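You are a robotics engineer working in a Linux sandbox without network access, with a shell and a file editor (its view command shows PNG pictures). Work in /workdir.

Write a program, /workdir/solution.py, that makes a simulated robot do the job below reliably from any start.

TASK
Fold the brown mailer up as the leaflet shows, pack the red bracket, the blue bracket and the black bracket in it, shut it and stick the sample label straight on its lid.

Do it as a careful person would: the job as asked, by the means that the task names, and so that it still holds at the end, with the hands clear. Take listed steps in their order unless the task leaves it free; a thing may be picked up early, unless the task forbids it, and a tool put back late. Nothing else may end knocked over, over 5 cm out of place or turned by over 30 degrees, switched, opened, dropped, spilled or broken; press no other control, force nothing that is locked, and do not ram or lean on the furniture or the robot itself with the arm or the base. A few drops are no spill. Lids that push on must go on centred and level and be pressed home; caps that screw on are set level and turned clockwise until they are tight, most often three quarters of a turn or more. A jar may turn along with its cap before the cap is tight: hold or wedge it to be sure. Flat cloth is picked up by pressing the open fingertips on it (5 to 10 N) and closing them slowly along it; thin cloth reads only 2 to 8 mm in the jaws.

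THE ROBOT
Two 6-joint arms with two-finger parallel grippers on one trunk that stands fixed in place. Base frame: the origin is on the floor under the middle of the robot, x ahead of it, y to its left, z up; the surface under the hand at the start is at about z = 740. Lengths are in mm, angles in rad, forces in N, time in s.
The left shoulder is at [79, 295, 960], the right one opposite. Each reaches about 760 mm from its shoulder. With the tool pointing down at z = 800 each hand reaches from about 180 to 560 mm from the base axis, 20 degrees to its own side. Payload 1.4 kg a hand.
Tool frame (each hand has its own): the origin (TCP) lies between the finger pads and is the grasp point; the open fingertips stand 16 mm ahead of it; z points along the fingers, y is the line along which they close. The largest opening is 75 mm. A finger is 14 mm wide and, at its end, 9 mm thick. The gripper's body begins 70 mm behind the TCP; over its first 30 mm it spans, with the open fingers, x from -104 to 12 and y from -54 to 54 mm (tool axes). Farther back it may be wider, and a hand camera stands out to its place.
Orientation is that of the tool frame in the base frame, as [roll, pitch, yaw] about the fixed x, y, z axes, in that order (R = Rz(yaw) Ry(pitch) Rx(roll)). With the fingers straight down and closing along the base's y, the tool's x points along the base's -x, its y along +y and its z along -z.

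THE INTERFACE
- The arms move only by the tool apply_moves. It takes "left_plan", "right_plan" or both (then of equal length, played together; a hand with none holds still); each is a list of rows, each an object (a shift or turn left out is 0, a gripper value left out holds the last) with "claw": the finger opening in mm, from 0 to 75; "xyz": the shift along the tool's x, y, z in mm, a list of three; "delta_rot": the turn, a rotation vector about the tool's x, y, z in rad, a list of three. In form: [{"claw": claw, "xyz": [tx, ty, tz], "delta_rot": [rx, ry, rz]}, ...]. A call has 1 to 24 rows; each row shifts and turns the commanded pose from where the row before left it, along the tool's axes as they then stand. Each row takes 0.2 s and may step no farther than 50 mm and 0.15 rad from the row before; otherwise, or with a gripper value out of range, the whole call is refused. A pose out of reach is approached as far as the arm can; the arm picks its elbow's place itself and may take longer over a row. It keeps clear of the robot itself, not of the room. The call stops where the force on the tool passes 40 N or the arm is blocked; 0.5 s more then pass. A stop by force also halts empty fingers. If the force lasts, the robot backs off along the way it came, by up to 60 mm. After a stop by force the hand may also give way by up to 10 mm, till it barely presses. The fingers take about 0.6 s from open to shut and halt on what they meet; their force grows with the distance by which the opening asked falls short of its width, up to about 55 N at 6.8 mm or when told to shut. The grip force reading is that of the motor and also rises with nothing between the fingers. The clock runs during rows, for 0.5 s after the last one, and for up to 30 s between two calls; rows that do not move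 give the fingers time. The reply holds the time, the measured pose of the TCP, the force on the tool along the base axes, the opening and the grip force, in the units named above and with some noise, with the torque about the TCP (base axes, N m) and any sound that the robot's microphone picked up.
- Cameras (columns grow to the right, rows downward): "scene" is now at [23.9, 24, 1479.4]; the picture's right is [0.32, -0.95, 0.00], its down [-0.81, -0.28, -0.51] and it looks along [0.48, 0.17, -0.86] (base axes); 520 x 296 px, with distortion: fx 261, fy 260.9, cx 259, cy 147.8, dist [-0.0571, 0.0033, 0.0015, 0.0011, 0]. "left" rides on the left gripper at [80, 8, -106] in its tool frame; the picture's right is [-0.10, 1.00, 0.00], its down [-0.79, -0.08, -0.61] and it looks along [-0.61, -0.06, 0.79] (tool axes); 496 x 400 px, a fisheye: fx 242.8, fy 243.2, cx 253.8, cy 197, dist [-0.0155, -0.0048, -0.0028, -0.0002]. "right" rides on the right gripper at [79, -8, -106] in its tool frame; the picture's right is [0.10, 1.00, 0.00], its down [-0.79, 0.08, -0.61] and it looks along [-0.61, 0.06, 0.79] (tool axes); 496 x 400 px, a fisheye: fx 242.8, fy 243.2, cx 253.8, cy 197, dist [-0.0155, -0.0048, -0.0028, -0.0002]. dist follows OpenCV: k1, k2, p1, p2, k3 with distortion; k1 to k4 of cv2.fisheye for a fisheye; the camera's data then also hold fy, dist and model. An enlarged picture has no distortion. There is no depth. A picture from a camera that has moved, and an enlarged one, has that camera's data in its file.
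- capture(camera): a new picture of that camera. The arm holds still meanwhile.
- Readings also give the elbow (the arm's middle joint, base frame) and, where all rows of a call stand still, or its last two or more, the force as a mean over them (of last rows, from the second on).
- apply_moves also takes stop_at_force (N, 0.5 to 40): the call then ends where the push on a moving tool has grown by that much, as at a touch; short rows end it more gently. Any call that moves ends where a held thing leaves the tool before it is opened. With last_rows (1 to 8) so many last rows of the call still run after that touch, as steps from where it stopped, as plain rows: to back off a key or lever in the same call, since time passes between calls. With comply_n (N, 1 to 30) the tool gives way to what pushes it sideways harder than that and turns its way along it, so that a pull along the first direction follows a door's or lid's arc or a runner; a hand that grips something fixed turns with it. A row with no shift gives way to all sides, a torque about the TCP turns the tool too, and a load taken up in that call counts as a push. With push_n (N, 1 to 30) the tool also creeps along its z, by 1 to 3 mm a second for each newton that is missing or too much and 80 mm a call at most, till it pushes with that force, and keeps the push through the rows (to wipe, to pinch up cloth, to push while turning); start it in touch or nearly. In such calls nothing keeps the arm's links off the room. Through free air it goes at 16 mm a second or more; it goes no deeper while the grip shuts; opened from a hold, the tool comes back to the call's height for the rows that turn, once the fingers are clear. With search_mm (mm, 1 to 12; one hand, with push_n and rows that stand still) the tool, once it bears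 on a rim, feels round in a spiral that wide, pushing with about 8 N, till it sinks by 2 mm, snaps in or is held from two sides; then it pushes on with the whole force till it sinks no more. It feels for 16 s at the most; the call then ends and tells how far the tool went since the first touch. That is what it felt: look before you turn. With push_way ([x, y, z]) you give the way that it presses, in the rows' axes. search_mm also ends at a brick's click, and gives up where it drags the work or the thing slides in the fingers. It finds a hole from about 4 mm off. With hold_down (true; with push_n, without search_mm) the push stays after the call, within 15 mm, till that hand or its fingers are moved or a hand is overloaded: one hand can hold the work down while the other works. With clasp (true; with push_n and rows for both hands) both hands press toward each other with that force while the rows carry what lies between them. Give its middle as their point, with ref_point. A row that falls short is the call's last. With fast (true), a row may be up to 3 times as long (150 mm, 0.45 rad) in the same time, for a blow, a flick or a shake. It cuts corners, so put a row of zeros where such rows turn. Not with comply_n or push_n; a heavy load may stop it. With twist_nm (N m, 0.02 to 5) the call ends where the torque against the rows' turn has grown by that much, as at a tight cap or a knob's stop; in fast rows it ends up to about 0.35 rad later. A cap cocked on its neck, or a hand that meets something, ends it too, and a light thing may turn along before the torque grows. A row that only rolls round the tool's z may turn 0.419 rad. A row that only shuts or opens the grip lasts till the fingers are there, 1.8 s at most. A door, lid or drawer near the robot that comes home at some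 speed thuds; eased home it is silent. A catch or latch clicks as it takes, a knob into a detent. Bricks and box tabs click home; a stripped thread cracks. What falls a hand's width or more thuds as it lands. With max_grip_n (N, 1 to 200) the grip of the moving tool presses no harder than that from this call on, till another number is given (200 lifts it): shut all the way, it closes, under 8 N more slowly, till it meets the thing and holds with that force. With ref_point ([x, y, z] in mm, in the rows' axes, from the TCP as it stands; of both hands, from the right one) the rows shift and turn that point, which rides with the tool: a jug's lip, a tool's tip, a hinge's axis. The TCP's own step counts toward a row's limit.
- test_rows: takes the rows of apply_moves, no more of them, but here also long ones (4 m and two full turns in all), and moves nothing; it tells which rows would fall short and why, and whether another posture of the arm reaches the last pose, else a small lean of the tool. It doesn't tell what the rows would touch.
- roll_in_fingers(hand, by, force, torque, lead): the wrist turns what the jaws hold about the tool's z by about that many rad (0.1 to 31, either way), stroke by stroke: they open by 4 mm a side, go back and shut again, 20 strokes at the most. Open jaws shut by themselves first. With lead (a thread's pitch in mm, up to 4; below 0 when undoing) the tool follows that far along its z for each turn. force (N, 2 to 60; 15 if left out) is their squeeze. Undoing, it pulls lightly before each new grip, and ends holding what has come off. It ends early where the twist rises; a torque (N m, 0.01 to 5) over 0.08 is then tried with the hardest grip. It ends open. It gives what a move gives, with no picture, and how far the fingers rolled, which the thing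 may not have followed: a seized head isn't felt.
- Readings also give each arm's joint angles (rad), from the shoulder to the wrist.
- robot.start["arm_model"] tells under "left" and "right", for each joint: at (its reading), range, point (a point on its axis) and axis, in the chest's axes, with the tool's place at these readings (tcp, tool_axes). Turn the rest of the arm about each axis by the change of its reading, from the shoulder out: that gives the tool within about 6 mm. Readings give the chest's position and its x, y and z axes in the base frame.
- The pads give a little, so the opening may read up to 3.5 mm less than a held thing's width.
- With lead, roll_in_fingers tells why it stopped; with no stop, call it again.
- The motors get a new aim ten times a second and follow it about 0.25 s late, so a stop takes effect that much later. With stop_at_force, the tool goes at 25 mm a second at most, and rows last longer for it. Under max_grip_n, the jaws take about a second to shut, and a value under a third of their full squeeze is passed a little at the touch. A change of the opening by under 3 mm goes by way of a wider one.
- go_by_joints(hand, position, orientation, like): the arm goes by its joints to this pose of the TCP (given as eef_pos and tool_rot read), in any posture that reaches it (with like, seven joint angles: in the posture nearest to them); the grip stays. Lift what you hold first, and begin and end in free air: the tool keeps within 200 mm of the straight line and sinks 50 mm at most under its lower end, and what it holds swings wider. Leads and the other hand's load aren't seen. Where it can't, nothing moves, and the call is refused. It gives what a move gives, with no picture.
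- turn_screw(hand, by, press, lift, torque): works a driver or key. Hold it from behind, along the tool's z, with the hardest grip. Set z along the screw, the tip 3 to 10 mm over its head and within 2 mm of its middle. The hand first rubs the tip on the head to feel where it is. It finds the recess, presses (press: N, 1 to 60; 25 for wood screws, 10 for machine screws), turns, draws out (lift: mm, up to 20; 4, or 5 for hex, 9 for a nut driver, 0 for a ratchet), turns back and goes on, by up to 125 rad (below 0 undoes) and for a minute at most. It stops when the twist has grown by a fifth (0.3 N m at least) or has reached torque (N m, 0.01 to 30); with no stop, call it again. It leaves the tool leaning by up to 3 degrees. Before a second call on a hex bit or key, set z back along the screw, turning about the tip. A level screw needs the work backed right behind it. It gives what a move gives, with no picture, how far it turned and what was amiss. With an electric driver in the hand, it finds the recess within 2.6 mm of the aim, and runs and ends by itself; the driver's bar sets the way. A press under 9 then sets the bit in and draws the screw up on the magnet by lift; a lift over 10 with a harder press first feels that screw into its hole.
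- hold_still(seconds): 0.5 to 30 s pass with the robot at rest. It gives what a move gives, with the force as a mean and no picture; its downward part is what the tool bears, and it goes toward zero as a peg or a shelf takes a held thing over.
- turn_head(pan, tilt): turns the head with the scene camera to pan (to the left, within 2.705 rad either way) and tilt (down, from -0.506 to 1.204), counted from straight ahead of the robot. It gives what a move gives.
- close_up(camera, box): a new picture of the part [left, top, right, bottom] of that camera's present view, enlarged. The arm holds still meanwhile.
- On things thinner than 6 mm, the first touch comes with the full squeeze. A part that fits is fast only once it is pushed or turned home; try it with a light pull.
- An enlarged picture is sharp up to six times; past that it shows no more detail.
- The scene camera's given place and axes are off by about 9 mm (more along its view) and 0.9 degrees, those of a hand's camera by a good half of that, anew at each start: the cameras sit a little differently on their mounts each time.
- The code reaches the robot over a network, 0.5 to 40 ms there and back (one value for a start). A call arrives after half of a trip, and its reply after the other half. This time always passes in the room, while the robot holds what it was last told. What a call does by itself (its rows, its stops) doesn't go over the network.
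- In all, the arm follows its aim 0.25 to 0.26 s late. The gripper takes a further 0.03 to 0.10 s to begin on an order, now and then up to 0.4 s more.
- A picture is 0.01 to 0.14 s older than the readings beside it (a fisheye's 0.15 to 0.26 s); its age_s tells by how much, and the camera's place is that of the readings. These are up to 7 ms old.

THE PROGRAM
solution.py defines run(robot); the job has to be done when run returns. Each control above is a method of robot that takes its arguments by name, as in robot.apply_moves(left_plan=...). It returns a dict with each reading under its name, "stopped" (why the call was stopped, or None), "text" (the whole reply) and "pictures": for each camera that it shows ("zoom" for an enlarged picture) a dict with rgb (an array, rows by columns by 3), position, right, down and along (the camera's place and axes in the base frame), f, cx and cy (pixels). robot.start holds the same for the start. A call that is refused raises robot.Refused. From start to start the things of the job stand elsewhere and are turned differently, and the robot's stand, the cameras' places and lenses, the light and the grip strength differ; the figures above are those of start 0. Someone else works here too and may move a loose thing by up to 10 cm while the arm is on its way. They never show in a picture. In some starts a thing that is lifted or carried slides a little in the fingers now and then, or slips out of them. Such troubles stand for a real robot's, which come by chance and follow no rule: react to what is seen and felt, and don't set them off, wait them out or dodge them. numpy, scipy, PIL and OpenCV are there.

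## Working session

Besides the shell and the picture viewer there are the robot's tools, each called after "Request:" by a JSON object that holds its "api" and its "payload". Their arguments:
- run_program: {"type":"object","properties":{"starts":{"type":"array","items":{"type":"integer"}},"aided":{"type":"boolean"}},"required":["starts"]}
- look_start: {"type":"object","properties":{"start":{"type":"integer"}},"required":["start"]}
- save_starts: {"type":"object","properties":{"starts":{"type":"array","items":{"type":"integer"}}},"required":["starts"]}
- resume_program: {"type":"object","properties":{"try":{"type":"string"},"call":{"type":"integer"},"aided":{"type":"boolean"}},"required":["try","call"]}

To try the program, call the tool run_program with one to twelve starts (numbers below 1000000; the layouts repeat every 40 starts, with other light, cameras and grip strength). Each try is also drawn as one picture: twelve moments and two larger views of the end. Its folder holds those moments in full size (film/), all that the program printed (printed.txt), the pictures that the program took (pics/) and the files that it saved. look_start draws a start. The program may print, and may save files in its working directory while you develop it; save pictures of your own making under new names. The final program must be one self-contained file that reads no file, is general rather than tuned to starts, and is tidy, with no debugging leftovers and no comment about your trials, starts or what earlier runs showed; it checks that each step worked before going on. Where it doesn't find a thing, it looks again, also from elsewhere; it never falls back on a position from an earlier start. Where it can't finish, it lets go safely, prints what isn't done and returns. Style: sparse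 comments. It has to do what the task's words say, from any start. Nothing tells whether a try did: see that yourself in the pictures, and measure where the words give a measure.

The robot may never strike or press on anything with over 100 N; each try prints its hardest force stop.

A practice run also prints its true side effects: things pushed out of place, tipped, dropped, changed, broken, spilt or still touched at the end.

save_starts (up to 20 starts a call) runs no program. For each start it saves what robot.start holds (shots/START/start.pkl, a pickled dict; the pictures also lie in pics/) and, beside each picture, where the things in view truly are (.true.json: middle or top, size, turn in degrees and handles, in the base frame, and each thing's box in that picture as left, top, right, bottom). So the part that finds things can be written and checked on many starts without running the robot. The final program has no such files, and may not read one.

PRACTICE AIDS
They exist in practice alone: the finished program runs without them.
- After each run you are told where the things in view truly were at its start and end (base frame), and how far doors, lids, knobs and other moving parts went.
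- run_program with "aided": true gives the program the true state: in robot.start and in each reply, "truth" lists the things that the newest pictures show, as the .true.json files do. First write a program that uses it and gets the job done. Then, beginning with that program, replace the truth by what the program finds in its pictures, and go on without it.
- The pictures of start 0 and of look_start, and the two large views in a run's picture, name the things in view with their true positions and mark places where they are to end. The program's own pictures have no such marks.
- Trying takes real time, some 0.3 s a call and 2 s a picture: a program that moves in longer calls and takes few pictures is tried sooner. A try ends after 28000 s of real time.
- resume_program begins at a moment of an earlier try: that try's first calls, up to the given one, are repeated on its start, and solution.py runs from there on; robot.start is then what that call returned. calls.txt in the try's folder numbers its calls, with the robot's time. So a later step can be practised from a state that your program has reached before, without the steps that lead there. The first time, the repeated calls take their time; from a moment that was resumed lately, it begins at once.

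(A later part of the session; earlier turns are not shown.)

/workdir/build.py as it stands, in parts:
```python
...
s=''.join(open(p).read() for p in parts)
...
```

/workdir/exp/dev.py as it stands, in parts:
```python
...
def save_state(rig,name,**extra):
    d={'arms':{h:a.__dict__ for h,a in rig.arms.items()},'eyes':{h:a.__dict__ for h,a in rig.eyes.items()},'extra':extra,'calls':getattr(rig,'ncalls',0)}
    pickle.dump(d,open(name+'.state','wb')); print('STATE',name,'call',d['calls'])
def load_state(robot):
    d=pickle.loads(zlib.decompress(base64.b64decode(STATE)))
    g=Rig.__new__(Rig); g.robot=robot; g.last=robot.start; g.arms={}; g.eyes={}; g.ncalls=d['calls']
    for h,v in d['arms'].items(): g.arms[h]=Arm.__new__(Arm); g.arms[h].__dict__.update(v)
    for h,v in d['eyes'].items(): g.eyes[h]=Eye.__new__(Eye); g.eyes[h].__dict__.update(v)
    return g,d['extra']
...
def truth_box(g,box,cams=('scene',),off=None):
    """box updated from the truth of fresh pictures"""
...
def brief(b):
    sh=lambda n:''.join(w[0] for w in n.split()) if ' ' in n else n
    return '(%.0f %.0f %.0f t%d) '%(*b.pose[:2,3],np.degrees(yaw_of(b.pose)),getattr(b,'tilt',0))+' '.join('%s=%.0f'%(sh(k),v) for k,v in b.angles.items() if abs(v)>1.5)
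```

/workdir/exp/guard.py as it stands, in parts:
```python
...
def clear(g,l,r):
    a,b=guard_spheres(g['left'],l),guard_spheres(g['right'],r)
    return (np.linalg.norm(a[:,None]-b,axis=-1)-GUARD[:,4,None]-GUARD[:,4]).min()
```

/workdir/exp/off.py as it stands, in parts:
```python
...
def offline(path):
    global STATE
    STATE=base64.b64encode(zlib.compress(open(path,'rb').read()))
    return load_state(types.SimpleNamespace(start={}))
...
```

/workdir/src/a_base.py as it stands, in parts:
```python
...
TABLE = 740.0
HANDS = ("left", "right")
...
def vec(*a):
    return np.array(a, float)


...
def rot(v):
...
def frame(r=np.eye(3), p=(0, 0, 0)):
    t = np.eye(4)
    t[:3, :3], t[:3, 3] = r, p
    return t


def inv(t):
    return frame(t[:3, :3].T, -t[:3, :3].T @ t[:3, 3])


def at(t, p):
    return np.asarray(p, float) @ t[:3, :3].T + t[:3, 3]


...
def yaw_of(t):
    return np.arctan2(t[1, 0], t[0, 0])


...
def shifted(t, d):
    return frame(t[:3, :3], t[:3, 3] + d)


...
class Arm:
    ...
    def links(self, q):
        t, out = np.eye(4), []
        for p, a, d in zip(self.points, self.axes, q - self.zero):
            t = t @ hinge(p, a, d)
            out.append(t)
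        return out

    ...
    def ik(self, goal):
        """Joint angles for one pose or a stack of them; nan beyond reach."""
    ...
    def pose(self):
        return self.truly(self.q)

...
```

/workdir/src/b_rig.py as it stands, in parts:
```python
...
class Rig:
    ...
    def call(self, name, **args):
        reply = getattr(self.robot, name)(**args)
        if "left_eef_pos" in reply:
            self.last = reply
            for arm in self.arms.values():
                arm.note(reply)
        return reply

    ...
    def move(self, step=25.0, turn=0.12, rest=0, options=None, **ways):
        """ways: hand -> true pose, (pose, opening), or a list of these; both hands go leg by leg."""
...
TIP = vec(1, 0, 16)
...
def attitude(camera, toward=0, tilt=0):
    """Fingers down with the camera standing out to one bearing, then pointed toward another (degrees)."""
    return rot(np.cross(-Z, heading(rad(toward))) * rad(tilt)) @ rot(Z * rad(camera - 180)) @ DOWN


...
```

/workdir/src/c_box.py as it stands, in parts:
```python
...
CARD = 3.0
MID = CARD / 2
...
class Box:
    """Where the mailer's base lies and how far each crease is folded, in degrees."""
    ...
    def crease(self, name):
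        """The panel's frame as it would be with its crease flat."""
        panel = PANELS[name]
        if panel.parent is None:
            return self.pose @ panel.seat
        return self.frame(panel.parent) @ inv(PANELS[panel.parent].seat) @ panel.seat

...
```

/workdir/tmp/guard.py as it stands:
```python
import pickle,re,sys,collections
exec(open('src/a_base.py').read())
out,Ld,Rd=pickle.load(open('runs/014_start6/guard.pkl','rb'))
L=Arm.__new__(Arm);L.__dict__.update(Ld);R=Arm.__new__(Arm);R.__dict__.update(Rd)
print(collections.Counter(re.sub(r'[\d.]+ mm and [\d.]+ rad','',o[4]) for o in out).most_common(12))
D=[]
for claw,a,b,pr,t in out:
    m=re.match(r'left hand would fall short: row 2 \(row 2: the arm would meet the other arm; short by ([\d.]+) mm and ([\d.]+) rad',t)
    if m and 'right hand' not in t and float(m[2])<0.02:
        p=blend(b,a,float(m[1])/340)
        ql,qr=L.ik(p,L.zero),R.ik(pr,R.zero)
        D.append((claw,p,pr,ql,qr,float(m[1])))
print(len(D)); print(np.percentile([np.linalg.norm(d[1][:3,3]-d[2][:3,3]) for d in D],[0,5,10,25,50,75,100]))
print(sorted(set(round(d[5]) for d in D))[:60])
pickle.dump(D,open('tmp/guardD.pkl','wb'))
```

View /workdir/runs/041_start6/film.png

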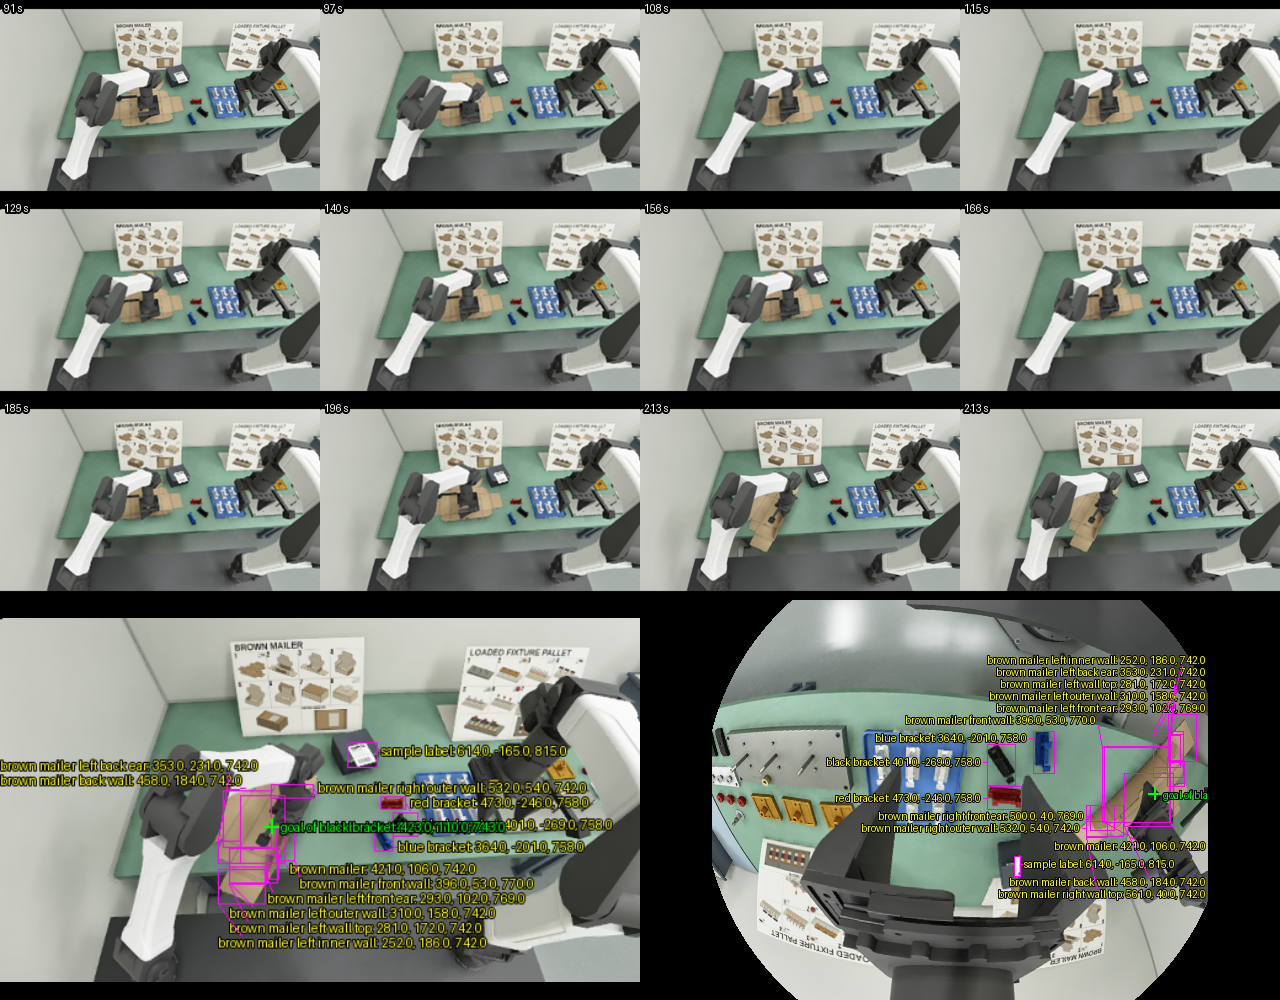

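View /workdir/tmp/lay0.png

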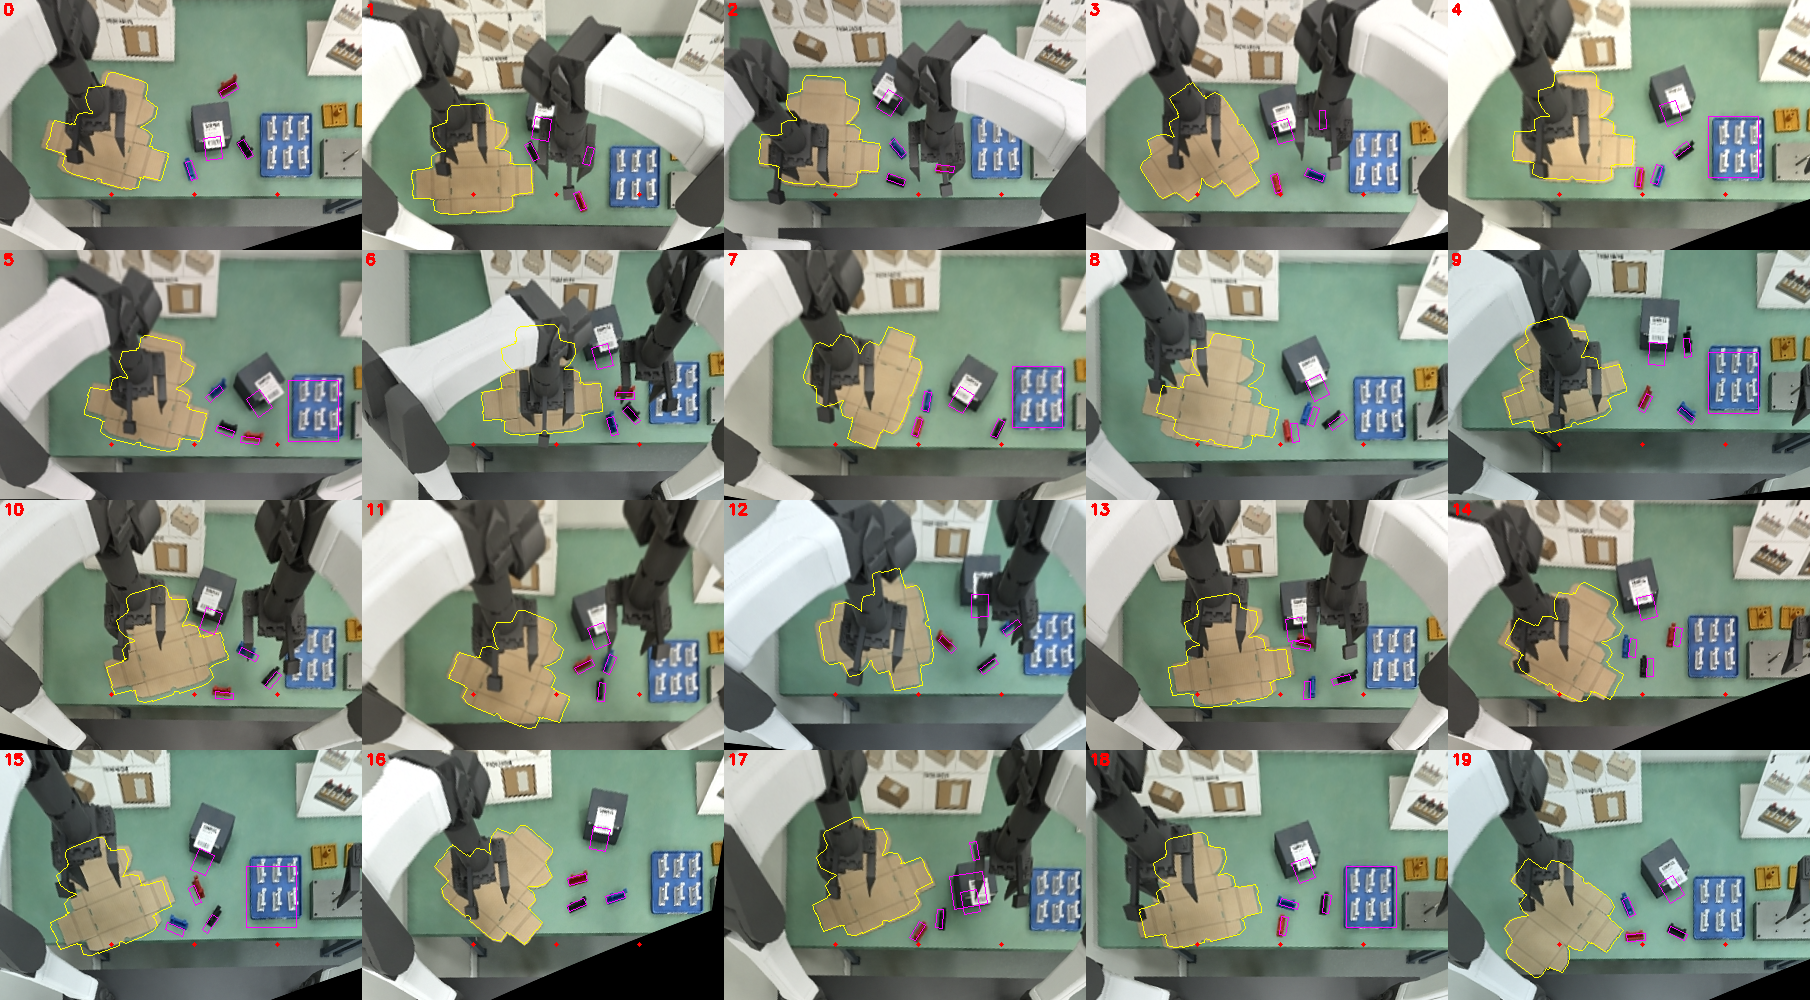

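```bash
cd /workdir; cat runs/041_start6/printed.txt | tail -30; python3 -c "
import json
for t in json.load(open('shots/6/pics/000_scene.true.json')): print(t)
" | cut -c1-330
```

```text
  start   75.1 0.0 [12.9 -6.7 -1.1] 3.4 (483 56 -86 t0) front=21
  under   26.0 0.1 [-0.8  1.7  1.1] 1.8 (483 56 -86 t0) front=21
  shut    3.2 11.0 [-0.2 -0.2 -1.2] 2.4 (487 57 -86 t2) front=47 back=2
  90      3.4 10.1 [-2.2  1.   0.8] 4.9 (488 57 -86 t2) front=83 back=2
  regrip  4.7 11.1 [-1.9  0.9  3.9] 16.7 (503 56 -86 t0) front=78
  carried 2.1 54.2 [ 2.5 -3.   0.6] 6.7 (423 107 -25 t0) front=86
STATE carried call 201
[[ -1.    -0.     0.01 -22.71]
 [ -0.     1.     0.04 -67.5 ]
 [ -0.01   0.04  -1.    59.03]
 [  0.     0.     0.     1.  ]]
time_s
things
```

```bash
cd /workdir
cat > exp/lib.py <<'EOF'
def tips(claw):
    return np.array([(x,s*(claw/2+y),16) for x in(-6,8) for y in(0,9) for s in(-1,1)],float)
def foot(R,claw,point,push=None):
    """pose whose lowest tip corner is at point's height, and whose leading tip face (along push) is at point"""
    t=tips(claw)@R.T
    p=np.array(point,float)-t.mean(0)*(1,1,0)-Z*t[:,2].min()
    if push is not None:
        c=t-t.mean(0); p=p-push*(c@push).max()
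    return frame(R,p)
class Dev:
    def __init__(s,robot):
        s.g,s.e=load_state(robot); s.box=Box(s.e['box'],s.e.get('angles'))
    def st(s,tag,cams=('scene',),h='left'):
        g=s.g; s.box=truth_box(g,s.box,cams); A=g[h]
        print(' %-7s#%d'%(tag,g.ncalls),at(inv(s.box.pose)@A.pose,TIP).round(),'w%.0f g%.0f'%(A.width,g.last[h+'_grip_force']),brief(s.box))
    def save(s,name,**k): save_state(s.g,name,box=s.box.pose,angles=s.box.angles,**k)
    def pin(s,h,xy,tilt=20,press=35,claw=75,cam=180):
        g=s.g; p=at(s.box.pose,(*xy,CARD)); b=np.degrees(np.arctan2(*(p-g[h].points[0])[1::-1]))
        R=attitude(b+cam,b,tilt); P=foot(R,claw,p)
        g.move(**{h:[(shifted(P,Z*120),claw),shifted(P,Z*15)]}); g.move(step=8,rest=1,**{h:shifted(P,-Z*press)})
        print('pin',g[h].force,(g[h].pose[:3,3]-P[:3,3]).round(1)); return P
EOF
cat > exp/e24.py <<'EOF'
def run(robot):
    d=Dev(robot); g=d.g; A=g['left']
    d.pin('right',(150,0),25)
    H=d.box.crease('front')@frame(p=(0,-35,0)); out=np.degrees(yaw_of(H)); L=57.7
    R=attitude(out-90); push=-H[:3,0]
    P=lambda x,z: foot(R,0,at(H,(x,0,z-MID)),push)
    print(clear(g,P(-35,20),g['right'].pose))
    g.move(left=[(P(L+10,80),0),P(L+10,10)]); g.move(step=5,left=P(L+10,-5),rest=1); d.st('down',['left'])
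    g.move(step=5,left=P(L-12,-5),rest=1); d.st('push',['left'])
    for x,z in((L-14,10),(L-20,22),(L-40,28),(0,35),(-25,30),(-35,18)):
        g.move(step=4,left=P(x,z),rest=1); d.st('%d,%d'%(x,z),['left'])
    g.call('hold_still',seconds=8)
    g.move(left=[P(-35,40),P(0,80),P(0,120)]); d.st('free',['left','scene']); d.save('front')
EOF
python3 build.py exp/dev.py runs/008_start6/cal.state exp/guard.py exp/lib.py exp/e24.py; cat build.py
```

```text
import sys,glob,base64,zlib
parts=sorted(glob.glob('src/[a-y]_*.py'))
s=''.join(open(p).read() for p in parts)
for extra in sys.argv[1:]:
    if extra.endswith('.state'): s+='\nSTATE=%r\n'%base64.b64encode(zlib.compress(open(extra,'rb').read())).decode()
    else: s+='\n\n'+open(extra).read()
open('solution.py','w').write(s)
compile(s,'solution.py','exec')
```

Request:
{"api": "resume_program", "payload": {"try": "008_start6", "call": 60, "aided": true}}

```text
start 6: the program ran to its end; ended at 97 s after 23 calls; force stops 0; side effects: sample box right side is still touched; sample box right inner is still touched; picture: runs/043_start6/film.png
truly, at the start (base frame, mm): brown mailer middle [451.0, 53.0, 741.0], turned -86.0 degrees; red bracket middle [473.0, -246.0, 758.0], turned -1.0 degrees; brown mailer inside top [455.0, 53.0, 743.0], turned -86.0 degrees; blue bracket middle [364.0, -201.0, 758.0], turned 106.0 degrees; black bracket middle [401.0, -269.0, 758.0], turned -48.0 degrees; sample label middle [614.0, -165.0, 815.0], turned -74.0 degrees; brown mailer front wall middle [367.0, 46.0, 741.0], turned to 0.0 degrees (shut 90.0, open 0.0); brown mailer right front ear middle [376.0, -68.0, 741.0], turned to -0.0 degrees (shut 90.0, open 0.0); brown mailer right inner wall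 middle [466.0, -134.0, 741.0], turned to 0.0 degrees (shut 90.0, open 0.0); brown mailer left front ear middle [359.0, 161.0, 741.0], turned to -0.0 degrees (shut 90.0, open 0.0); pallet bracket middle [420.0, -373.0, 762.0], turned -93.0 degrees; brown mailer right wall top middle [463.0, -102.0, 741.0], turned to 0.0 degrees (shut 90.0, open 0.0); brown mailer right outer wall middle [461.0, -70.0, 741.0], turned to -0.0 degrees (shut 90.0, open 0.0); pallet bracket middle [420.0, -427.0, 762.0], turned -90.0 degrees; brown mailer left outer wall middle [442.0, 175.0, 741.0], turned to -0.0 degrees (shut 90.0, open 0.0); pallet bracket middle [520.0, -373.0, 762.0], turned -88.0 degrees
truly, at the end (base frame, mm): brown mailer middle [461.0, 57.0, 741.0], turned -85.0 degrees; red bracket middle [473.0, -246.0, 758.0], turned -1.0 degrees; brown mailer inside top [465.0, 58.0, 743.0], turned -85.0 degrees; blue bracket middle [364.0, -201.0, 758.0], turned 106.0 degrees; black bracket middle [401.0, -269.0, 758.0], turned -48.0 degrees; sample label middle [614.0, -165.0, 815.0], turned -74.0 degrees; brown mailer right wall top middle [474.0, -97.0, 741.0], turned to 0.0 degrees (shut 90.0, open 0.0); brown mailer right outer wall middle [471.0, -65.0, 741.0], turned to -0.0 degrees (shut 90.0, open 0.0); brown mailer right inner wall middle [477.0, -129.0, 741.0], turned to 0.0 degrees (shut 90.0, open 0.0); brown mailer right front ear middle [387.0, -64.0, 742.0], turned to 0.0 degrees (shut 90.0, open 0.0); brown mailer right back ear middle [554.0, -50.0, 742.0], turned to 0.0 degrees (shut 90.0, open 0.0); brown mailer front wall middle [376.0, 50.0, 742.0], turned to 0.0 degrees (shut 90.0, open 0.0); brown mailer left front ear middle [367.0, 165.0, 742.0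], turned to 0.0 degrees (shut 90.0, open 0.0); brown mailer left outer wall middle [451.0, 179.0, 742.0], turned to 0.0 degrees (shut 90.0, open 0.0); brown mailer back wall middle [546.0, 65.0, 741.0], turned to 0.0 degrees (shut 90.0, open 0.0); brown mailer right lid wing middle [639.0, -31.0, 742.0], turned to 0.0 degrees (shut 90.0, open 0.0)
truly, parts that move: brown mailer front wall turns from 90 (shut) to 0 (open) degrees: 0 at the start, 0 to 0 on the way, 0 at the end; brown mailer right front ear turns from 90 (shut) to 0 (open) degrees: -0 at the start, -0 to -0 on the way, 0 at the end; brown mailer right inner wall turns from 90 (shut) to 0 (open) degrees: 0 at the start, 0 to 0 on the way, 0 at the end; brown mailer left front ear turns from 90 (shut) to 0 (open) degrees: -0 at the start, -0 to -0 on the way, 0 at the end; brown mailer right wall top turns from 90 (shut) to 0 (open) degrees: 0 at the start, 0 to 0 on the way, 0 at the end; brown mailer right outer wall turns from 90 (shut) to 0 (open) degrees: -0 at the start, -0 to -0 on the way, -0 at the end; brown mailer left outer wall turns from 90 (shut) to 0 (open) degrees: -0 at the start, -0 to -0 on the way, 0 at the end; brown mailer left inner wall turns from 90 (shut) to 0 (open) degrees: 0 at the start, 0 to 0 on the way, 0 at the end
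pin [-6.5 -2.9 15.4] [11.4  5.4 -2.4]
6.935751301796557
 down   #65 [ -33. -141.   -0.] w0 g42 (462 58 -85 t0) 
 push   #67 [ -35. -134.    0.] w0 g41 (462 58 -85 t0) 
 43,10  #69 [ -34. -124.    5.] w0 g42 (462 58 -85 t0) 
 37,22  #71 [ -31. -118.   18.] w0 g41 (462 58 -85 t0) 
 17,28  #73 [-29. -95.  29.] w0 g42 (463 58 -85 t0) 
 0,35   #75 [-30. -77.  36.] w0 g41 (463 58 -85 t0) 
 -25,30 #77 [-29. -52.  31.] w0 g41 (463 58 -85 t0) 
 -35,18 #79 [-31. -44.  19.] w0 g41 (463 58 -85 t0) 
 free   #83 [-32. -76. 115.] w0 g41 (463 58 -85 t0) 
STATE front call 83
```

```bash
cd /workdir; cat > exp/e25.py <<'EOF'
def run(robot):
    d=Dev(robot); g=d.g; log=[]
    def rec(h,tag):
        A=g[h]; log.append((h,tag,A.ik(A.command),A.q.copy(),A.force.copy(),np.array(g.last[h+'_ft_torque'])))
    rng=np.random.default_rng(0)
    for h,xy,cam,tilt in(('left',(400,330),180,0),('left',(480,330),90,30),('right',(460,-100),200,25)):
        p=vec(*xy,TABLE+3); b=np.degrees(np.arctan2(*(p-g[h].points[0])[1::-1]))
        P=foot(attitude(b+cam,b,tilt),40,p)
        g.move(**{h:[(shifted(P,Z*150),40)]})
        for k in range(8):
            g.move(rest=2,**{h:frame(rot(rng.normal(size=3)*.08)@P[:3,:3],P[:3,3]+Z*80+rng.normal(size=3)*15)}); rec(h,'free')
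        g.move(rest=2,**{h:shifted(P,Z*15)}); rec(h,'free')
        for dx in((0,0,-10),(0,0,-20),(0,0,-35),(10,0,-35),(-15,0,-35),(0,15,-35),(0,-15,-35),(0,0,-15)):
            g.move(step=8,rest=2,**{h:shifted(P,vec(*dx))}); rec(h,'press')
        g.move(**{h:[(shifted(P,Z*200),40)]})
    pickle.dump(log,open('log.pkl','wb'))
EOF
python3 build.py exp/dev.py runs/008_start6/cal.state exp/guard.py exp/lib.py exp/e25.py
```

```text
(no output)
```

Request:
{"api": "resume_program", "payload": {"try": "008_start6", "call": 60}}

```text
start 6: the program ran to its end; ended at 153 s after 57 calls; force stops 3, the hardest at 45 N; side effects: none; picture: runs/044_start6/film.png
truly, at the start (base frame, mm): brown mailer middle [451.0, 53.0, 741.0], turned -86.0 degrees; red bracket middle [473.0, -246.0, 758.0], turned -1.0 degrees; brown mailer inside top [455.0, 53.0, 743.0], turned -86.0 degrees; blue bracket middle [364.0, -201.0, 758.0], turned 106.0 degrees; black bracket middle [401.0, -269.0, 758.0], turned -48.0 degrees; sample label middle [614.0, -165.0, 815.0], turned -74.0 degrees; brown mailer front wall middle [367.0, 46.0, 741.0], turned to 0.0 degrees (shut 90.0, open 0.0); brown mailer right front ear middle [376.0, -68.0, 741.0], turned to -0.0 degrees (shut 90.0, open 0.0); brown mailer right inner wall middle [466.0, -134.0, 741.0], turned to 0.0 degrees (shut 90.0, open 0.0); brown mailer left front ear middle [359.0, 161.0, 741.0], turned to -0.0 degrees (shut 90.0, open 0.0); pallet bracket middle [420.0, -373.0, 762.0], turned -93.0 degrees; brown mailer right wall top middle [463.0, -102.0, 741.0], turned to 0.0 degrees (shut 90.0, open 0.0); brown mailer right outer wall middle [461.0, -70.0, 741.0], turned to -0.0 degrees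 (shut 90.0, open 0.0); pallet bracket middle [420.0, -427.0, 762.0], turned -90.0 degrees; brown mailer left outer wall middle [442.0, 175.0, 741.0], turned to -0.0 degrees (shut 90.0, open 0.0); pallet bracket middle [520.0, -373.0, 762.0], turned -88.0 degrees
truly, at the end (base frame, mm): brown mailer middle [467.0, 62.0, 742.0], turned -85.0 degrees; red bracket middle [473.0, -246.0, 758.0], turned -1.0 degrees; brown mailer inside top [471.0, 62.0, 743.0], turned -85.0 degrees; blue bracket middle [364.0, -201.0, 758.0], turned 106.0 degrees; black bracket middle [401.0, -269.0, 758.0], turned -48.0 degrees; sample label middle [614.0, -165.0, 815.0], turned -74.0 degrees; brown mailer right wall top middle [480.0, -93.0, 742.0], turned to 0.7 degrees (shut 90.0, open 0.0); brown mailer right inner wall middle [482.0, -124.0, 742.0], turned to -0.0 degrees (shut 90.0, open 0.0); brown mailer right outer wall middle [477.0, -60.0, 741.0], turned to -0.0 degrees (shut 90.0, open 0.0); brown mailer right front ear middle [392.0, -60.0, 742.0], turned to 0.0 degrees (shut 90.0, open 0.0); brown mailer left inner wall middle [452.0, 248.0, 742.0], turned to -0.0 degrees (shut 90.0, open 0.0); brown mailer right back ear middle [560.0, -46.0, 742.0], turned to 0.0 degrees (shut 90.0, open 0.0); brown mailer left wall top middle [455.0, 216.0, 742.0], turned to -0.0 degrees (shut 90.0, open 0.0); brown mailer left outer wall middle [457.0, 184.0, 742.0], turned to 0.0 degrees (shut 90.0, open 0.0); label feeder middle [655.0, -154.0, 777.0], turned -74.0 degrees; brown mailer left back ear middle [542.0, 183.0, 742.0], turned to 0.0 degrees (shut 90.0, open 0.0)
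truly, parts that move: brown mailer front wall turns from 90 (shut) to 0 (open) degrees: 0 at the start, 0 to 0 on the way, 0 at the end; brown mailer right front ear turns from 90 (shut) to 0 (open) degrees: -0 at the start, -0 to -0 on the way, 0 at the end; brown mailer right inner wall turns from 90 (shut) to 0 (open) degrees: 0 at the start, 0 to 0 on the way, -0 at the end; brown mailer left front ear turns from 90 (shut) to 0 (open) degrees: -0 at the start, -0 to -0 on the way, -0 at the end; brown mailer right wall top turns from 90 (shut) to 0 (open) degrees: 0 at the start, 0 to 0.7 on the way, 0.7 at the end; brown mailer right outer wall turns from 90 (shut) to 0 (open) degrees: -0 at the start, -0.1 to -0 on the way, -0 at the end; brown mailer left outer wall turns from 90 (shut) to 0 (open) degrees: -0 at the start, -0 to -0 on the way, 0 at the end; brown mailer left inner wall turns from 90 (shut) to 0 (open) degrees: 0 at the start, 0 to 0 on the way, -0 at the end
  [93] stopped in row 2 (left hand): the force on the tool passed its limit at 40 N (the readings are from after the stop); the commanded pose is now the measured one ['stopped in row 2 (left hand): the force on the tool passed its limit at 40 N (the readings are from after the stop); the commanded pose is now the measured one']
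  [95] stopped in row 2 (left hand): the force on the tool passed its limit at 45 N (the readings are from after the stop); the commanded pose is now the measured one ['stopped in row 2 (left hand): the force on the tool passed its limit at 45 N (the readings are from after the stop); the commanded pose is now the measured one']
  [96] stopped in row 6 (left hand): the force on the tool passed its limit at 41 N (the readings are from after the stop); the commanded pose is now the measured one ['stopped in row 6 (left hand): the force on the tool passed its limit at 41 N (the readings are from after the stop); the commanded pose is now the measured one']
```

```bash
cd /workdir; cat > tmp/k.py <<'EOF'
exec(open('/workdir/exp/off.py').read())
g,e=offline('runs/008_start6/cal.state')
log=pickle.load(open('runs/044_start6/log.pkl','rb'))
def jac(A,q):
    l=A.links(q); p=(l[-1]@A.tool)[:3,3]
    ax=np.array([a[:3,:3]@x for a,x in zip(l,A.axes)]); pt=np.array([at(a,x) for a,x in zip(l,A.points)])
    return np.cross(ax,p-pt)/1000,ax
D=[];T=[]
for h,tag,qc,q,F,M in log:
    Jv,Jw=jac(g[h],q); tau=Jv@F+Jw@M
    print(h[0],tag,((q-qc)*1000).round(0),tau.round(2),F)
    D.append(q-qc);T.append(tau)
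D=np.array(D);T=np.array(T)
for j in range(6):
    k,b=np.polyfit(T[:,j],D[:,j],1); print(j,'rad/Nm',k,'K',1/k,'b',b,'res',np.std(D[:,j]-k*T[:,j]-b))
EOF
python3 tmp/k.py
```

```text
l free [ 1. -9.  3.  1. -3.  0.] [-0.39 -0.27 -0.11  0.11  0.2  -0.04] [-0.2  1.1  1. ]
l free [-3. -6. -2. -3. -7.  5.] [ 0.04 -0.35 -0.24  0.   -0.03 -0.01] [ 0.1 -0.1  1. ]
l free [ 1. -1.  1.  6.  2.  0.] [ 0.12  0.28  0.18  0.03 -0.01  0.04] [ 0.1 -0.4 -0.7]
l free [-2. -3.  3. -1. -5. -4.] [ 0.26  0.09  0.82  0.73 -0.16  0.04] [-3.  -0.9  0.7]
l free [  1.  11. -10.   6.  -4.   8.] [-0.23 -0.15 -0.76 -0.58  0.06  0.02] [ 2.4  0.7 -0.4]
l free [  3.  -3.   2. -10.   6.   1.] [ 0.29 -0.33  0.43  0.65 -0.12  0.09] [-2.1 -1.1  1.9]
l free [  0.  -8.  11. -12.  -6.  -3.] [-0.05  0.36  0.72  0.41  0.01 -0.07] [-2.1  0.2 -0.6]
l free [ 4.  9. -4. -4. -5.  4.] [-0.01 -0.35 -1.45 -1.13 -0.02 -0.06] [ 4.7  0.8 -0.3]
l free [ 1. -9.  1.  3.  8.  5.] [0.11 0.22 0.31 0.18 0.01 0.03] [-0.6 -0.4 -0.2]
l press [  1. -20.  -4.  19.   8.   4.] [-0.08 -1.2  -0.11  0.48  0.01  0.03] [-1.6  0.   4.4]
l press [  1. -44.  -7.  48.   6.   4.] [ 0.02 -2.63 -0.25  1.14 -0.14  0.04] [-3.2 -0.4  9.9]
l press [ -1. -77. -15.  93.   2.   2.] [ 0.03 -4.66 -0.61  1.85 -0.11  0.01] [-5.2 -0.5 17.1]
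l press [ -2. -72. -13. 123.   1.  -1.] [ 0.04 -4.84 -0.86  1.85 -0.1  -0.01] [-4.3 -0.4 17.2]
l press [  1. -73. -39.  74.   2.   4.] [ 0.05 -6.38 -3.45  0.48 -0.02 -0.  ] [ 1.7  0.1 19.2]
l press [ 21. -75. -19. 102. -14.  28.] [ 1.88 -5.23 -1.4   1.45 -0.43  0.29] [-2.9 -5.8 17.6]
l press [-24. -72. -29. 106.  23. -21.] [-1.8  -5.65 -2.58  0.75  0.36 -0.3 ] [-0.5  5.4 17.2]
l press [  4. -25. -20.  49.  16.   7.] [-0.09 -2.6  -2.09 -0.33  0.05  0.  ] [3.2 0.5 6.4]
l free [ 0. -8. -0.  4. -1. -3.] [-0.31 -0.08  0.17  0.21  0.12 -0.  ] [-0.7  0.8  0.7]
l free [ 2. -8.  7. -0.  6. -3.] [-0.1   0.15  0.56  0.36  0.08  0.04] [-1.6  0.2  0.2]
l free [ 2.  2.  1. -2. -4. -6.] [ 0.03 -0.11 -0.55 -0.3  -0.08 -0.05] [ 1.7  0.1 -0.2]
l free [-0.  3.  8. -8. -4.  3.] [ 0.24  0.54  0.41  0.09 -0.23  0.09] [ 0.  -0.8 -1.6]
l free [-2.  1.  3.  2. -9. -7.] [ 0.1   0.1  -0.51 -0.31 -0.08 -0.11] [ 2.2 -0.1 -0.7]
l free [ 3. -4.  2. -4.  9.  6.] [ 0.06 -0.04  0.49  0.36  0.02  0.12] [-1.9 -0.4  0.7]
l free [ 1. 12. -4.  1.  9. -2.] [-0.    0.11 -0.24 -0.23  0.02 -0.08] [ 1.2  0.1 -0.6]
l free [ 1.  7. -5. -3. -4.  7.] [ 0.2   0.29 -0.33 -0.38 -0.17 -0.03] [ 2.  -0.4 -1.4]
l free [ 4. -9.  3.  4. -2.  3.] [-0.22 -0.3  -0.18 -0.05  0.09 -0.03] [0.  0.6 0.9]
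l press [  1. -26.   1.  19.  -2.   3.] [-0.03 -1.98 -0.19  0.13  0.25 -0.04] [-3.4  0.   7.4]
l press [  8. -56.  -0.  50.  14.   3.] [ 0.82 -4.69 -0.58  0.18  0.27 -0.03] [-7.8 -2.3 17.1]
l press [  13. -105.    2.   97.   26.    3.] [ 1.39 -7.68  0.04  0.85  0.57  0.07] [-16.   -4.2  29.9]
l press [-1.  1. -2.  2.  0. -0.] [ 0.96 -1.05 -0.42 -0.01 -0.12 -0.03] [-0.7 -2.6  3.7]
l press [ 19. -86.  -6.  47.  45.   0.] [ 2.51 -8.09  0.24  0.6   0.34  0.05] [-17.7  -7.2  32.3]
l press [ 0. -0.  1.  1. -2.  0.] [ 0.26 -0.89 -0.45 -0.06 -0.02 -0.03] [-0.1 -0.7  3.1]
l press [-1. -0.  0.  0. -0.  0.] [ 0.79 -0.65 -0.49 -0.11 -0.14 -0.09] [ 0.3 -2.   2. ]
l press [ 13. -46.   5.  73.  38.  10.] [ 1.61 -4.52  1.08  1.2   0.27  0.14] [-13.   -4.9  19.9]
r free [ -7.  13.  -4.   3.  -1. -11.] [-0.1  -0.2  -0.79 -0.54  0.02 -0.06] [ 2.3  0.9 -0.1]
r free [-3. 21. -4. -1.  5. -4.] [ 0.31  0.42 -0.14 -0.23 -0.14  0.04] [ 1.1  1.5 -1.4]
r free [ -8.   3.   5. -10.  -2.  -9.] [-0.26  0.23  0.77  0.54  0.08  0.01] [-1.9 -1.6  0. ]
r free [-1. 14. -4.  2.  6. -4.] [-0.03 -0.47 -2.88 -2.06  0.01 -0.15] [ 8.7  4.5 -0.9]
r free [ 1.  7. -0. -5. 11. -2.] [ 0.13  0.46  0.4   0.12 -0.01 -0.01] [-0.4  0.1 -1.1]
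r free [-3.  2.  4. -3.  4. -3.] [ 0.08  0.29  0.89  0.61 -0.05  0.02] [-2.4 -1.   0. ]
r free [  2.  -4.  16. -14.  12.  -5.] [-0.18  0.6   1.11  0.71  0.1   0.02] [-2.4 -1.7 -0.8]
r free [-5.  2.  6. -6. -2.  1.] [ 0.02  0.21  0.63  0.44 -0.03  0.05] [-1.9 -0.9 -0.1]
r free [ -4.  17.   6. -15.   7. -11.] [ 0.04  0.05 -0.56 -0.38 -0.02 -0.01] [ 1.9  1.1 -0.9]
r press [ -5. -20.  -4.  14.   7. -12.] [-0.07 -1.71  0.02  0.55  0.07 -0.04] [-3.1 -1.9  6. ]
r press [ -5. -44.  -7.  39.   7. -12.] [ 0.24 -3.54 -0.91  0.43 -0.06  0.02] [-3.9 -1.5 10.8]
r press [ -6. -73. -20.  57.   6. -13.] [ 0.23 -5.83 -1.22  0.86 -0.05  0.  ] [-7.1 -3.3 18.1]
r press [ -1. -70. -17.  49.  -5.  -4.] [ 0.1  -5.6  -1.27  0.75 -0.05 -0.01] [-6.4 -3.3 16.8]
r press [-13. -51. -40. -16.   9. -20.] [-0.69 -5.15 -2.52 -0.46  0.2  -0.15] [-0.9 -2.6 13.4]
r press [-17. -66. -24.  34.  27. -26.] [-0.61 -5.38 -0.88  0.83  0.31 -0.13] [-6.7 -5.4 16.3]
r press [  6. -51. -38. -10. -33.  11.] [ 1.05 -5.16 -2.65 -0.51 -0.52  0.21] [-2.5  1.3 13.1]
r press [ -8. -17. -13. -45.  -8.  -9.] [ 0.1  -1.03 -0.02  0.15 -0.09  0.1 ] [-2.3 -0.9  3.1]
0 rad/Nm 0.00932933802667785 K 107.18874127407912 b -0.0016541010279654896 res 0.004081739302154255
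1 rad/Nm 0.012451523114242012 K 80.31145995755357 b 0.0011088722095098963 res 0.009158495186131594
2 rad/Nm 0.00984142850527405 K 101.61126501748167 b -0.0008720054630487853 res 0.006827923017109431
3 rad/Nm 0.03402243415595442 K 29.392370793228075 b 0.010429759126192949 res 0.028903267065401163
4 rad/Nm 0.05032916581478332 K 19.86919480605155 b 0.003349859251063322 res 0.008227632202538618
5 rad/Nm 0.06661648005934998 K 15.011300493647813 b -0.0014421181272694535 res 0.0063231227980263
```

```bash
cd /workdir; cat > tmp/k.py <<'EOF'
exec(open('/workdir/exp/off.py').read())
log=pickle.load(open('runs/044_start6/log.pkl','rb'))
for j in range(6):
    rows=[(b[0],round((b[2][j]-a[3][j])*1000),round((b[3][j]-b[2][j])*1000)) for a,b in zip(log,log[1:]) if a[1]==b[1]=='free']
    for h in HANDS:
        print(j,h[0],' '.join('%d:%d'%r[1:] for r in sorted(rows) if r[0]==h))
g,e=offline('runs/008_start6/cal.state')
def jac(A,q,pt_):
    l=A.links(q); p=at(l[-1]@A.tool,pt_)
    ax=np.array([a[:3,:3]@x for a,x in zip(l,A.axes)]); pt=np.array([at(a,x) for a,x in zip(l,A.points)])
    return np.cross(ax,p-pt)/1000,ax
for K4 in (10,15,20,30):
  K=vec(80,80,80,K4,20,10)
  print(K4)
  for i in (11,12,13,14,15,26,27,44,45,46,47):
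    h,tag,qc,q,F,M=log[i]; Jv,Jw=jac(g[h],q,(0,0,16)); tau=K*(q-qc)
    f=np.linalg.lstsq(Jv[:4],tau[:4],rcond=None)[0]; print('  ',h[0],f,F,(tau-Jv@f))
EOF
python3 tmp/k.py
```

```text
0 l -123:1 -94:3 -85:3 -56:2 -35:4 -27:1 -24:1 -7:2 8:1 11:1 29:4 37:-2 55:-3 59:0 59:0 95:-2
0 r -51:-1 -40:-4 -35:-3 -28:2 -10:1 40:-3 41:-8 52:-5
1 l -188:11 -79:2 -62:7 -50:12 -28:9 -26:3 -15:1 -8:-1 20:-6 23:-8 56:-3 71:-8 117:-9 144:-4 159:-3 198:-9
1 r -136:14 -55:21 -38:17 -9:7 4:2 47:2 138:-4 217:3
2 l -300:3 -180:2 -109:11 -108:2 -106:8 -92:-4 -19:7 23:-2 34:-4 39:1 53:3 100:-5 175:1 190:3 199:1 305:-10
2 r -368:5 -297:16 -82:4 -40:6 89:0 103:-4 175:-4 398:6
3 l -512:4 -370:3 -204:-2 -193:6 -178:2 -145:0 -74:6 31:-3 31:1 36:-10 45:-3 65:-4 93:-12 198:-1 204:-4 340:-8
3 r -540:-15 -240:2 -93:-1 16:-5 95:-6 125:-3 157:-14 330:-10
4 l -285:2 -232:6 -183:9 -151:6 -109:8 -90:9 11:-4 23:-6 41:-4 47:-9 58:-2 101:-7 107:-4 118:-4 173:-5 220:-5
4 r -235:6 -186:12 -110:7 -60:5 -25:11 138:-2 174:-2 188:4
5 l -180:0 -137:6 -129:7 -78:3 -70:4 -54:1 -47:5 -38:8 -16:5 39:3 47:-2 52:-6 66:-3 117:-7 136:-3 188:-4
5 r -204:-4 -127:-4 -42:1 -2:-5 17:-3 24:-11 114:-2 116:-9
10
   l [-2.43  0.03 19.78] [-5.2 -0.5 17.1] [ 0.   -0.38  0.62 -0.68  0.07 -0.  ]
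   l [-2.5   0.2  18.63] [-4.3 -0.4 17.2] [-0.   -0.29  0.47 -0.5   0.02 -0.02]
   l [ 0.65 -0.07 18.18] [ 1.7  0.1 19.2] [ 0.    0.1  -0.16  0.18  0.13  0.01]
   l [-1.34 -5.11 19.12] [-2.9 -5.8 17.6] [ 0.   -0.26  0.42 -0.46  0.74  0.02]
   l [-1.09  5.54 18.35] [-0.5  5.4 17.2] [ 0.   -0.03  0.04 -0.05 -0.55  0.03]
   l [-4.78 -0.54  7.62] [-3.4  0.   7.4] [-0.    0.   -0.02  0.04 -0.34  0.01]
   l [-10.27  -2.15  16.56] [-7.8 -2.3 17.1] [-0.    0.01 -0.12  0.23 -0.23 -0.01]
   r [-4.32 -3.15 10.77] [-3.9 -1.5 10.8] [-0.   -0.03  0.07 -0.1  -0.26 -0.06]
   r [-6.18 -4.22 16.96] [-7.1 -3.3 18.1] [ 0.    0.04 -0.1   0.14 -0.43 -0.03]
   r [-6.63 -3.55 16.2 ] [-6.4 -3.3 16.8] [ 0.   -0.    0.01 -0.01 -0.44  0.  ]
   r [ 1.04 -2.03  9.64] [-0.9 -2.6 13.4] [ 0.    0.16 -0.52  0.76 -0.43 -0.02]
15
   l [-3.22 -0.03 20.7 ] [-5.2 -0.5 17.1] [ 0.   -0.26  0.42 -0.46  0.07 -0.  ]
   l [-3.54  0.12 19.86] [-4.3 -0.4 17.2] [ 0.   -0.13  0.21 -0.22  0.02 -0.02]
   l [ 0.02 -0.12 18.92] [ 1.7  0.1 19.2] [ 0.    0.19 -0.32  0.35  0.14  0.  ]
   l [-2.2  -5.2  20.13] [-2.9 -5.8 17.6] [ 0.   -0.13  0.21 -0.23  0.74  0.02]
   l [-1.99  5.47 19.41] [-0.5  5.4 17.2] [ 0.    0.11 -0.18  0.2  -0.55  0.03]
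   l [-4.92 -0.55  7.7 ] [-3.4  0.   7.4] [-0.    0.01 -0.06  0.11 -0.34  0.01]
   l [-10.64  -2.17  16.78] [-7.8 -2.3 17.1] [-0.    0.02 -0.23  0.42 -0.24 -0.02]
   r [-4.66 -3.33 11.04] [-3.9 -1.5 10.8] [-0.    0.01 -0.02  0.03 -0.27 -0.06]
   r [-6.68 -4.48 17.34] [-7.1 -3.3 18.1] [ 0.    0.08 -0.23  0.32 -0.44 -0.03]
   r [-7.07 -3.77 16.52] [-6.4 -3.3 16.8] [ 0.    0.04 -0.11  0.14 -0.45  0.  ]
   r [ 1.18 -1.96  9.54] [-0.9 -2.6 13.4] [ 0.    0.15 -0.48  0.71 -0.43 -0.02]
20
   l [-4.   -0.1  21.62] [-5.2 -0.5 17.1] [ 0.   -0.14  0.22 -0.25  0.07 -0.  ]
   l [-4.57  0.03 21.09] [-4.3 -0.4 17.2] [-0.    0.03 -0.06  0.06  0.02 -0.03]
   l [-0.61 -0.18 19.66] [ 1.7  0.1 19.2] [ 0.    0.29 -0.47  0.53  0.14  0.  ]
   l [-3.06 -5.28 21.14] [-2.9 -5.8 17.6] [ 0.    0.   -0.01  0.01  0.75  0.01]
   l [-2.89  5.4  20.46] [-0.5  5.4 17.2] [ 0.    0.25 -0.4   0.44 -0.55  0.03]
   l [-5.06 -0.56  7.78] [-3.4  0.   7.4] [-0.    0.01 -0.1   0.19 -0.35  0.  ]
   l [-11.01  -2.2   17.  ] [-7.8 -2.3 17.1] [-0.    0.03 -0.33  0.61 -0.26 -0.03]
   r [-5.01 -3.5  11.31] [-3.9 -1.5 10.8] [-0.    0.04 -0.11  0.15 -0.27 -0.06]
   r [-7.18 -4.73 17.72] [-7.1 -3.3 18.1] [ 0.    0.13 -0.36  0.5  -0.45 -0.04]
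   r [-7.5  -3.99 16.84] [-6.4 -3.3 16.8] [ 0.    0.08 -0.22  0.3  -0.45 -0.  ]
   r [ 1.32 -1.89  9.44] [-0.9 -2.6 13.4] [ 0.    0.13 -0.44  0.65 -0.43 -0.02]
30
   l [-5.57 -0.23 23.47] [-5.2 -0.5 17.1] [ 0.    0.1  -0.17  0.19  0.08 -0.01]
   l [-6.65 -0.14 23.54] [-4.3 -0.4 17.2] [-0.    0.36 -0.58  0.62  0.03 -0.03]
   l [-1.87 -0.29 21.13] [ 1.7  0.1 19.2] [ 0.    0.48 -0.79  0.89  0.14 -0.  ]
   l [-4.78 -5.44 23.17] [-2.9 -5.8 17.6] [ 0.    0.27 -0.44  0.48  0.75  0.01]
   l [-4.68  5.26 22.56] [-0.5  5.4 17.2] [ 0.    0.53 -0.85  0.93 -0.55  0.02]
   l [-5.34 -0.58  7.95] [-3.4  0.   7.4] [-0.    0.02 -0.18  0.33 -0.35 -0.  ]
   l [-11.76  -2.24  17.44] [-7.8 -2.3 17.1] [-0.    0.05 -0.54  1.   -0.28 -0.05]
   r [-5.7  -3.85 11.84] [-3.9 -1.5 10.8] [-0.    0.11 -0.29  0.39 -0.29 -0.07]
   r [-8.19 -5.24 18.47] [-7.1 -3.3 18.1] [ 0.    0.22 -0.62  0.86 -0.47 -0.04]
   r [-8.37 -4.43 17.48] [-6.4 -3.3 16.8] [ 0.    0.16 -0.44  0.6  -0.47 -0.01]
   r [ 1.59 -1.75  9.25] [-0.9 -2.6 13.4] [ 0.    0.11 -0.37  0.54 -0.42 -0.01]
```

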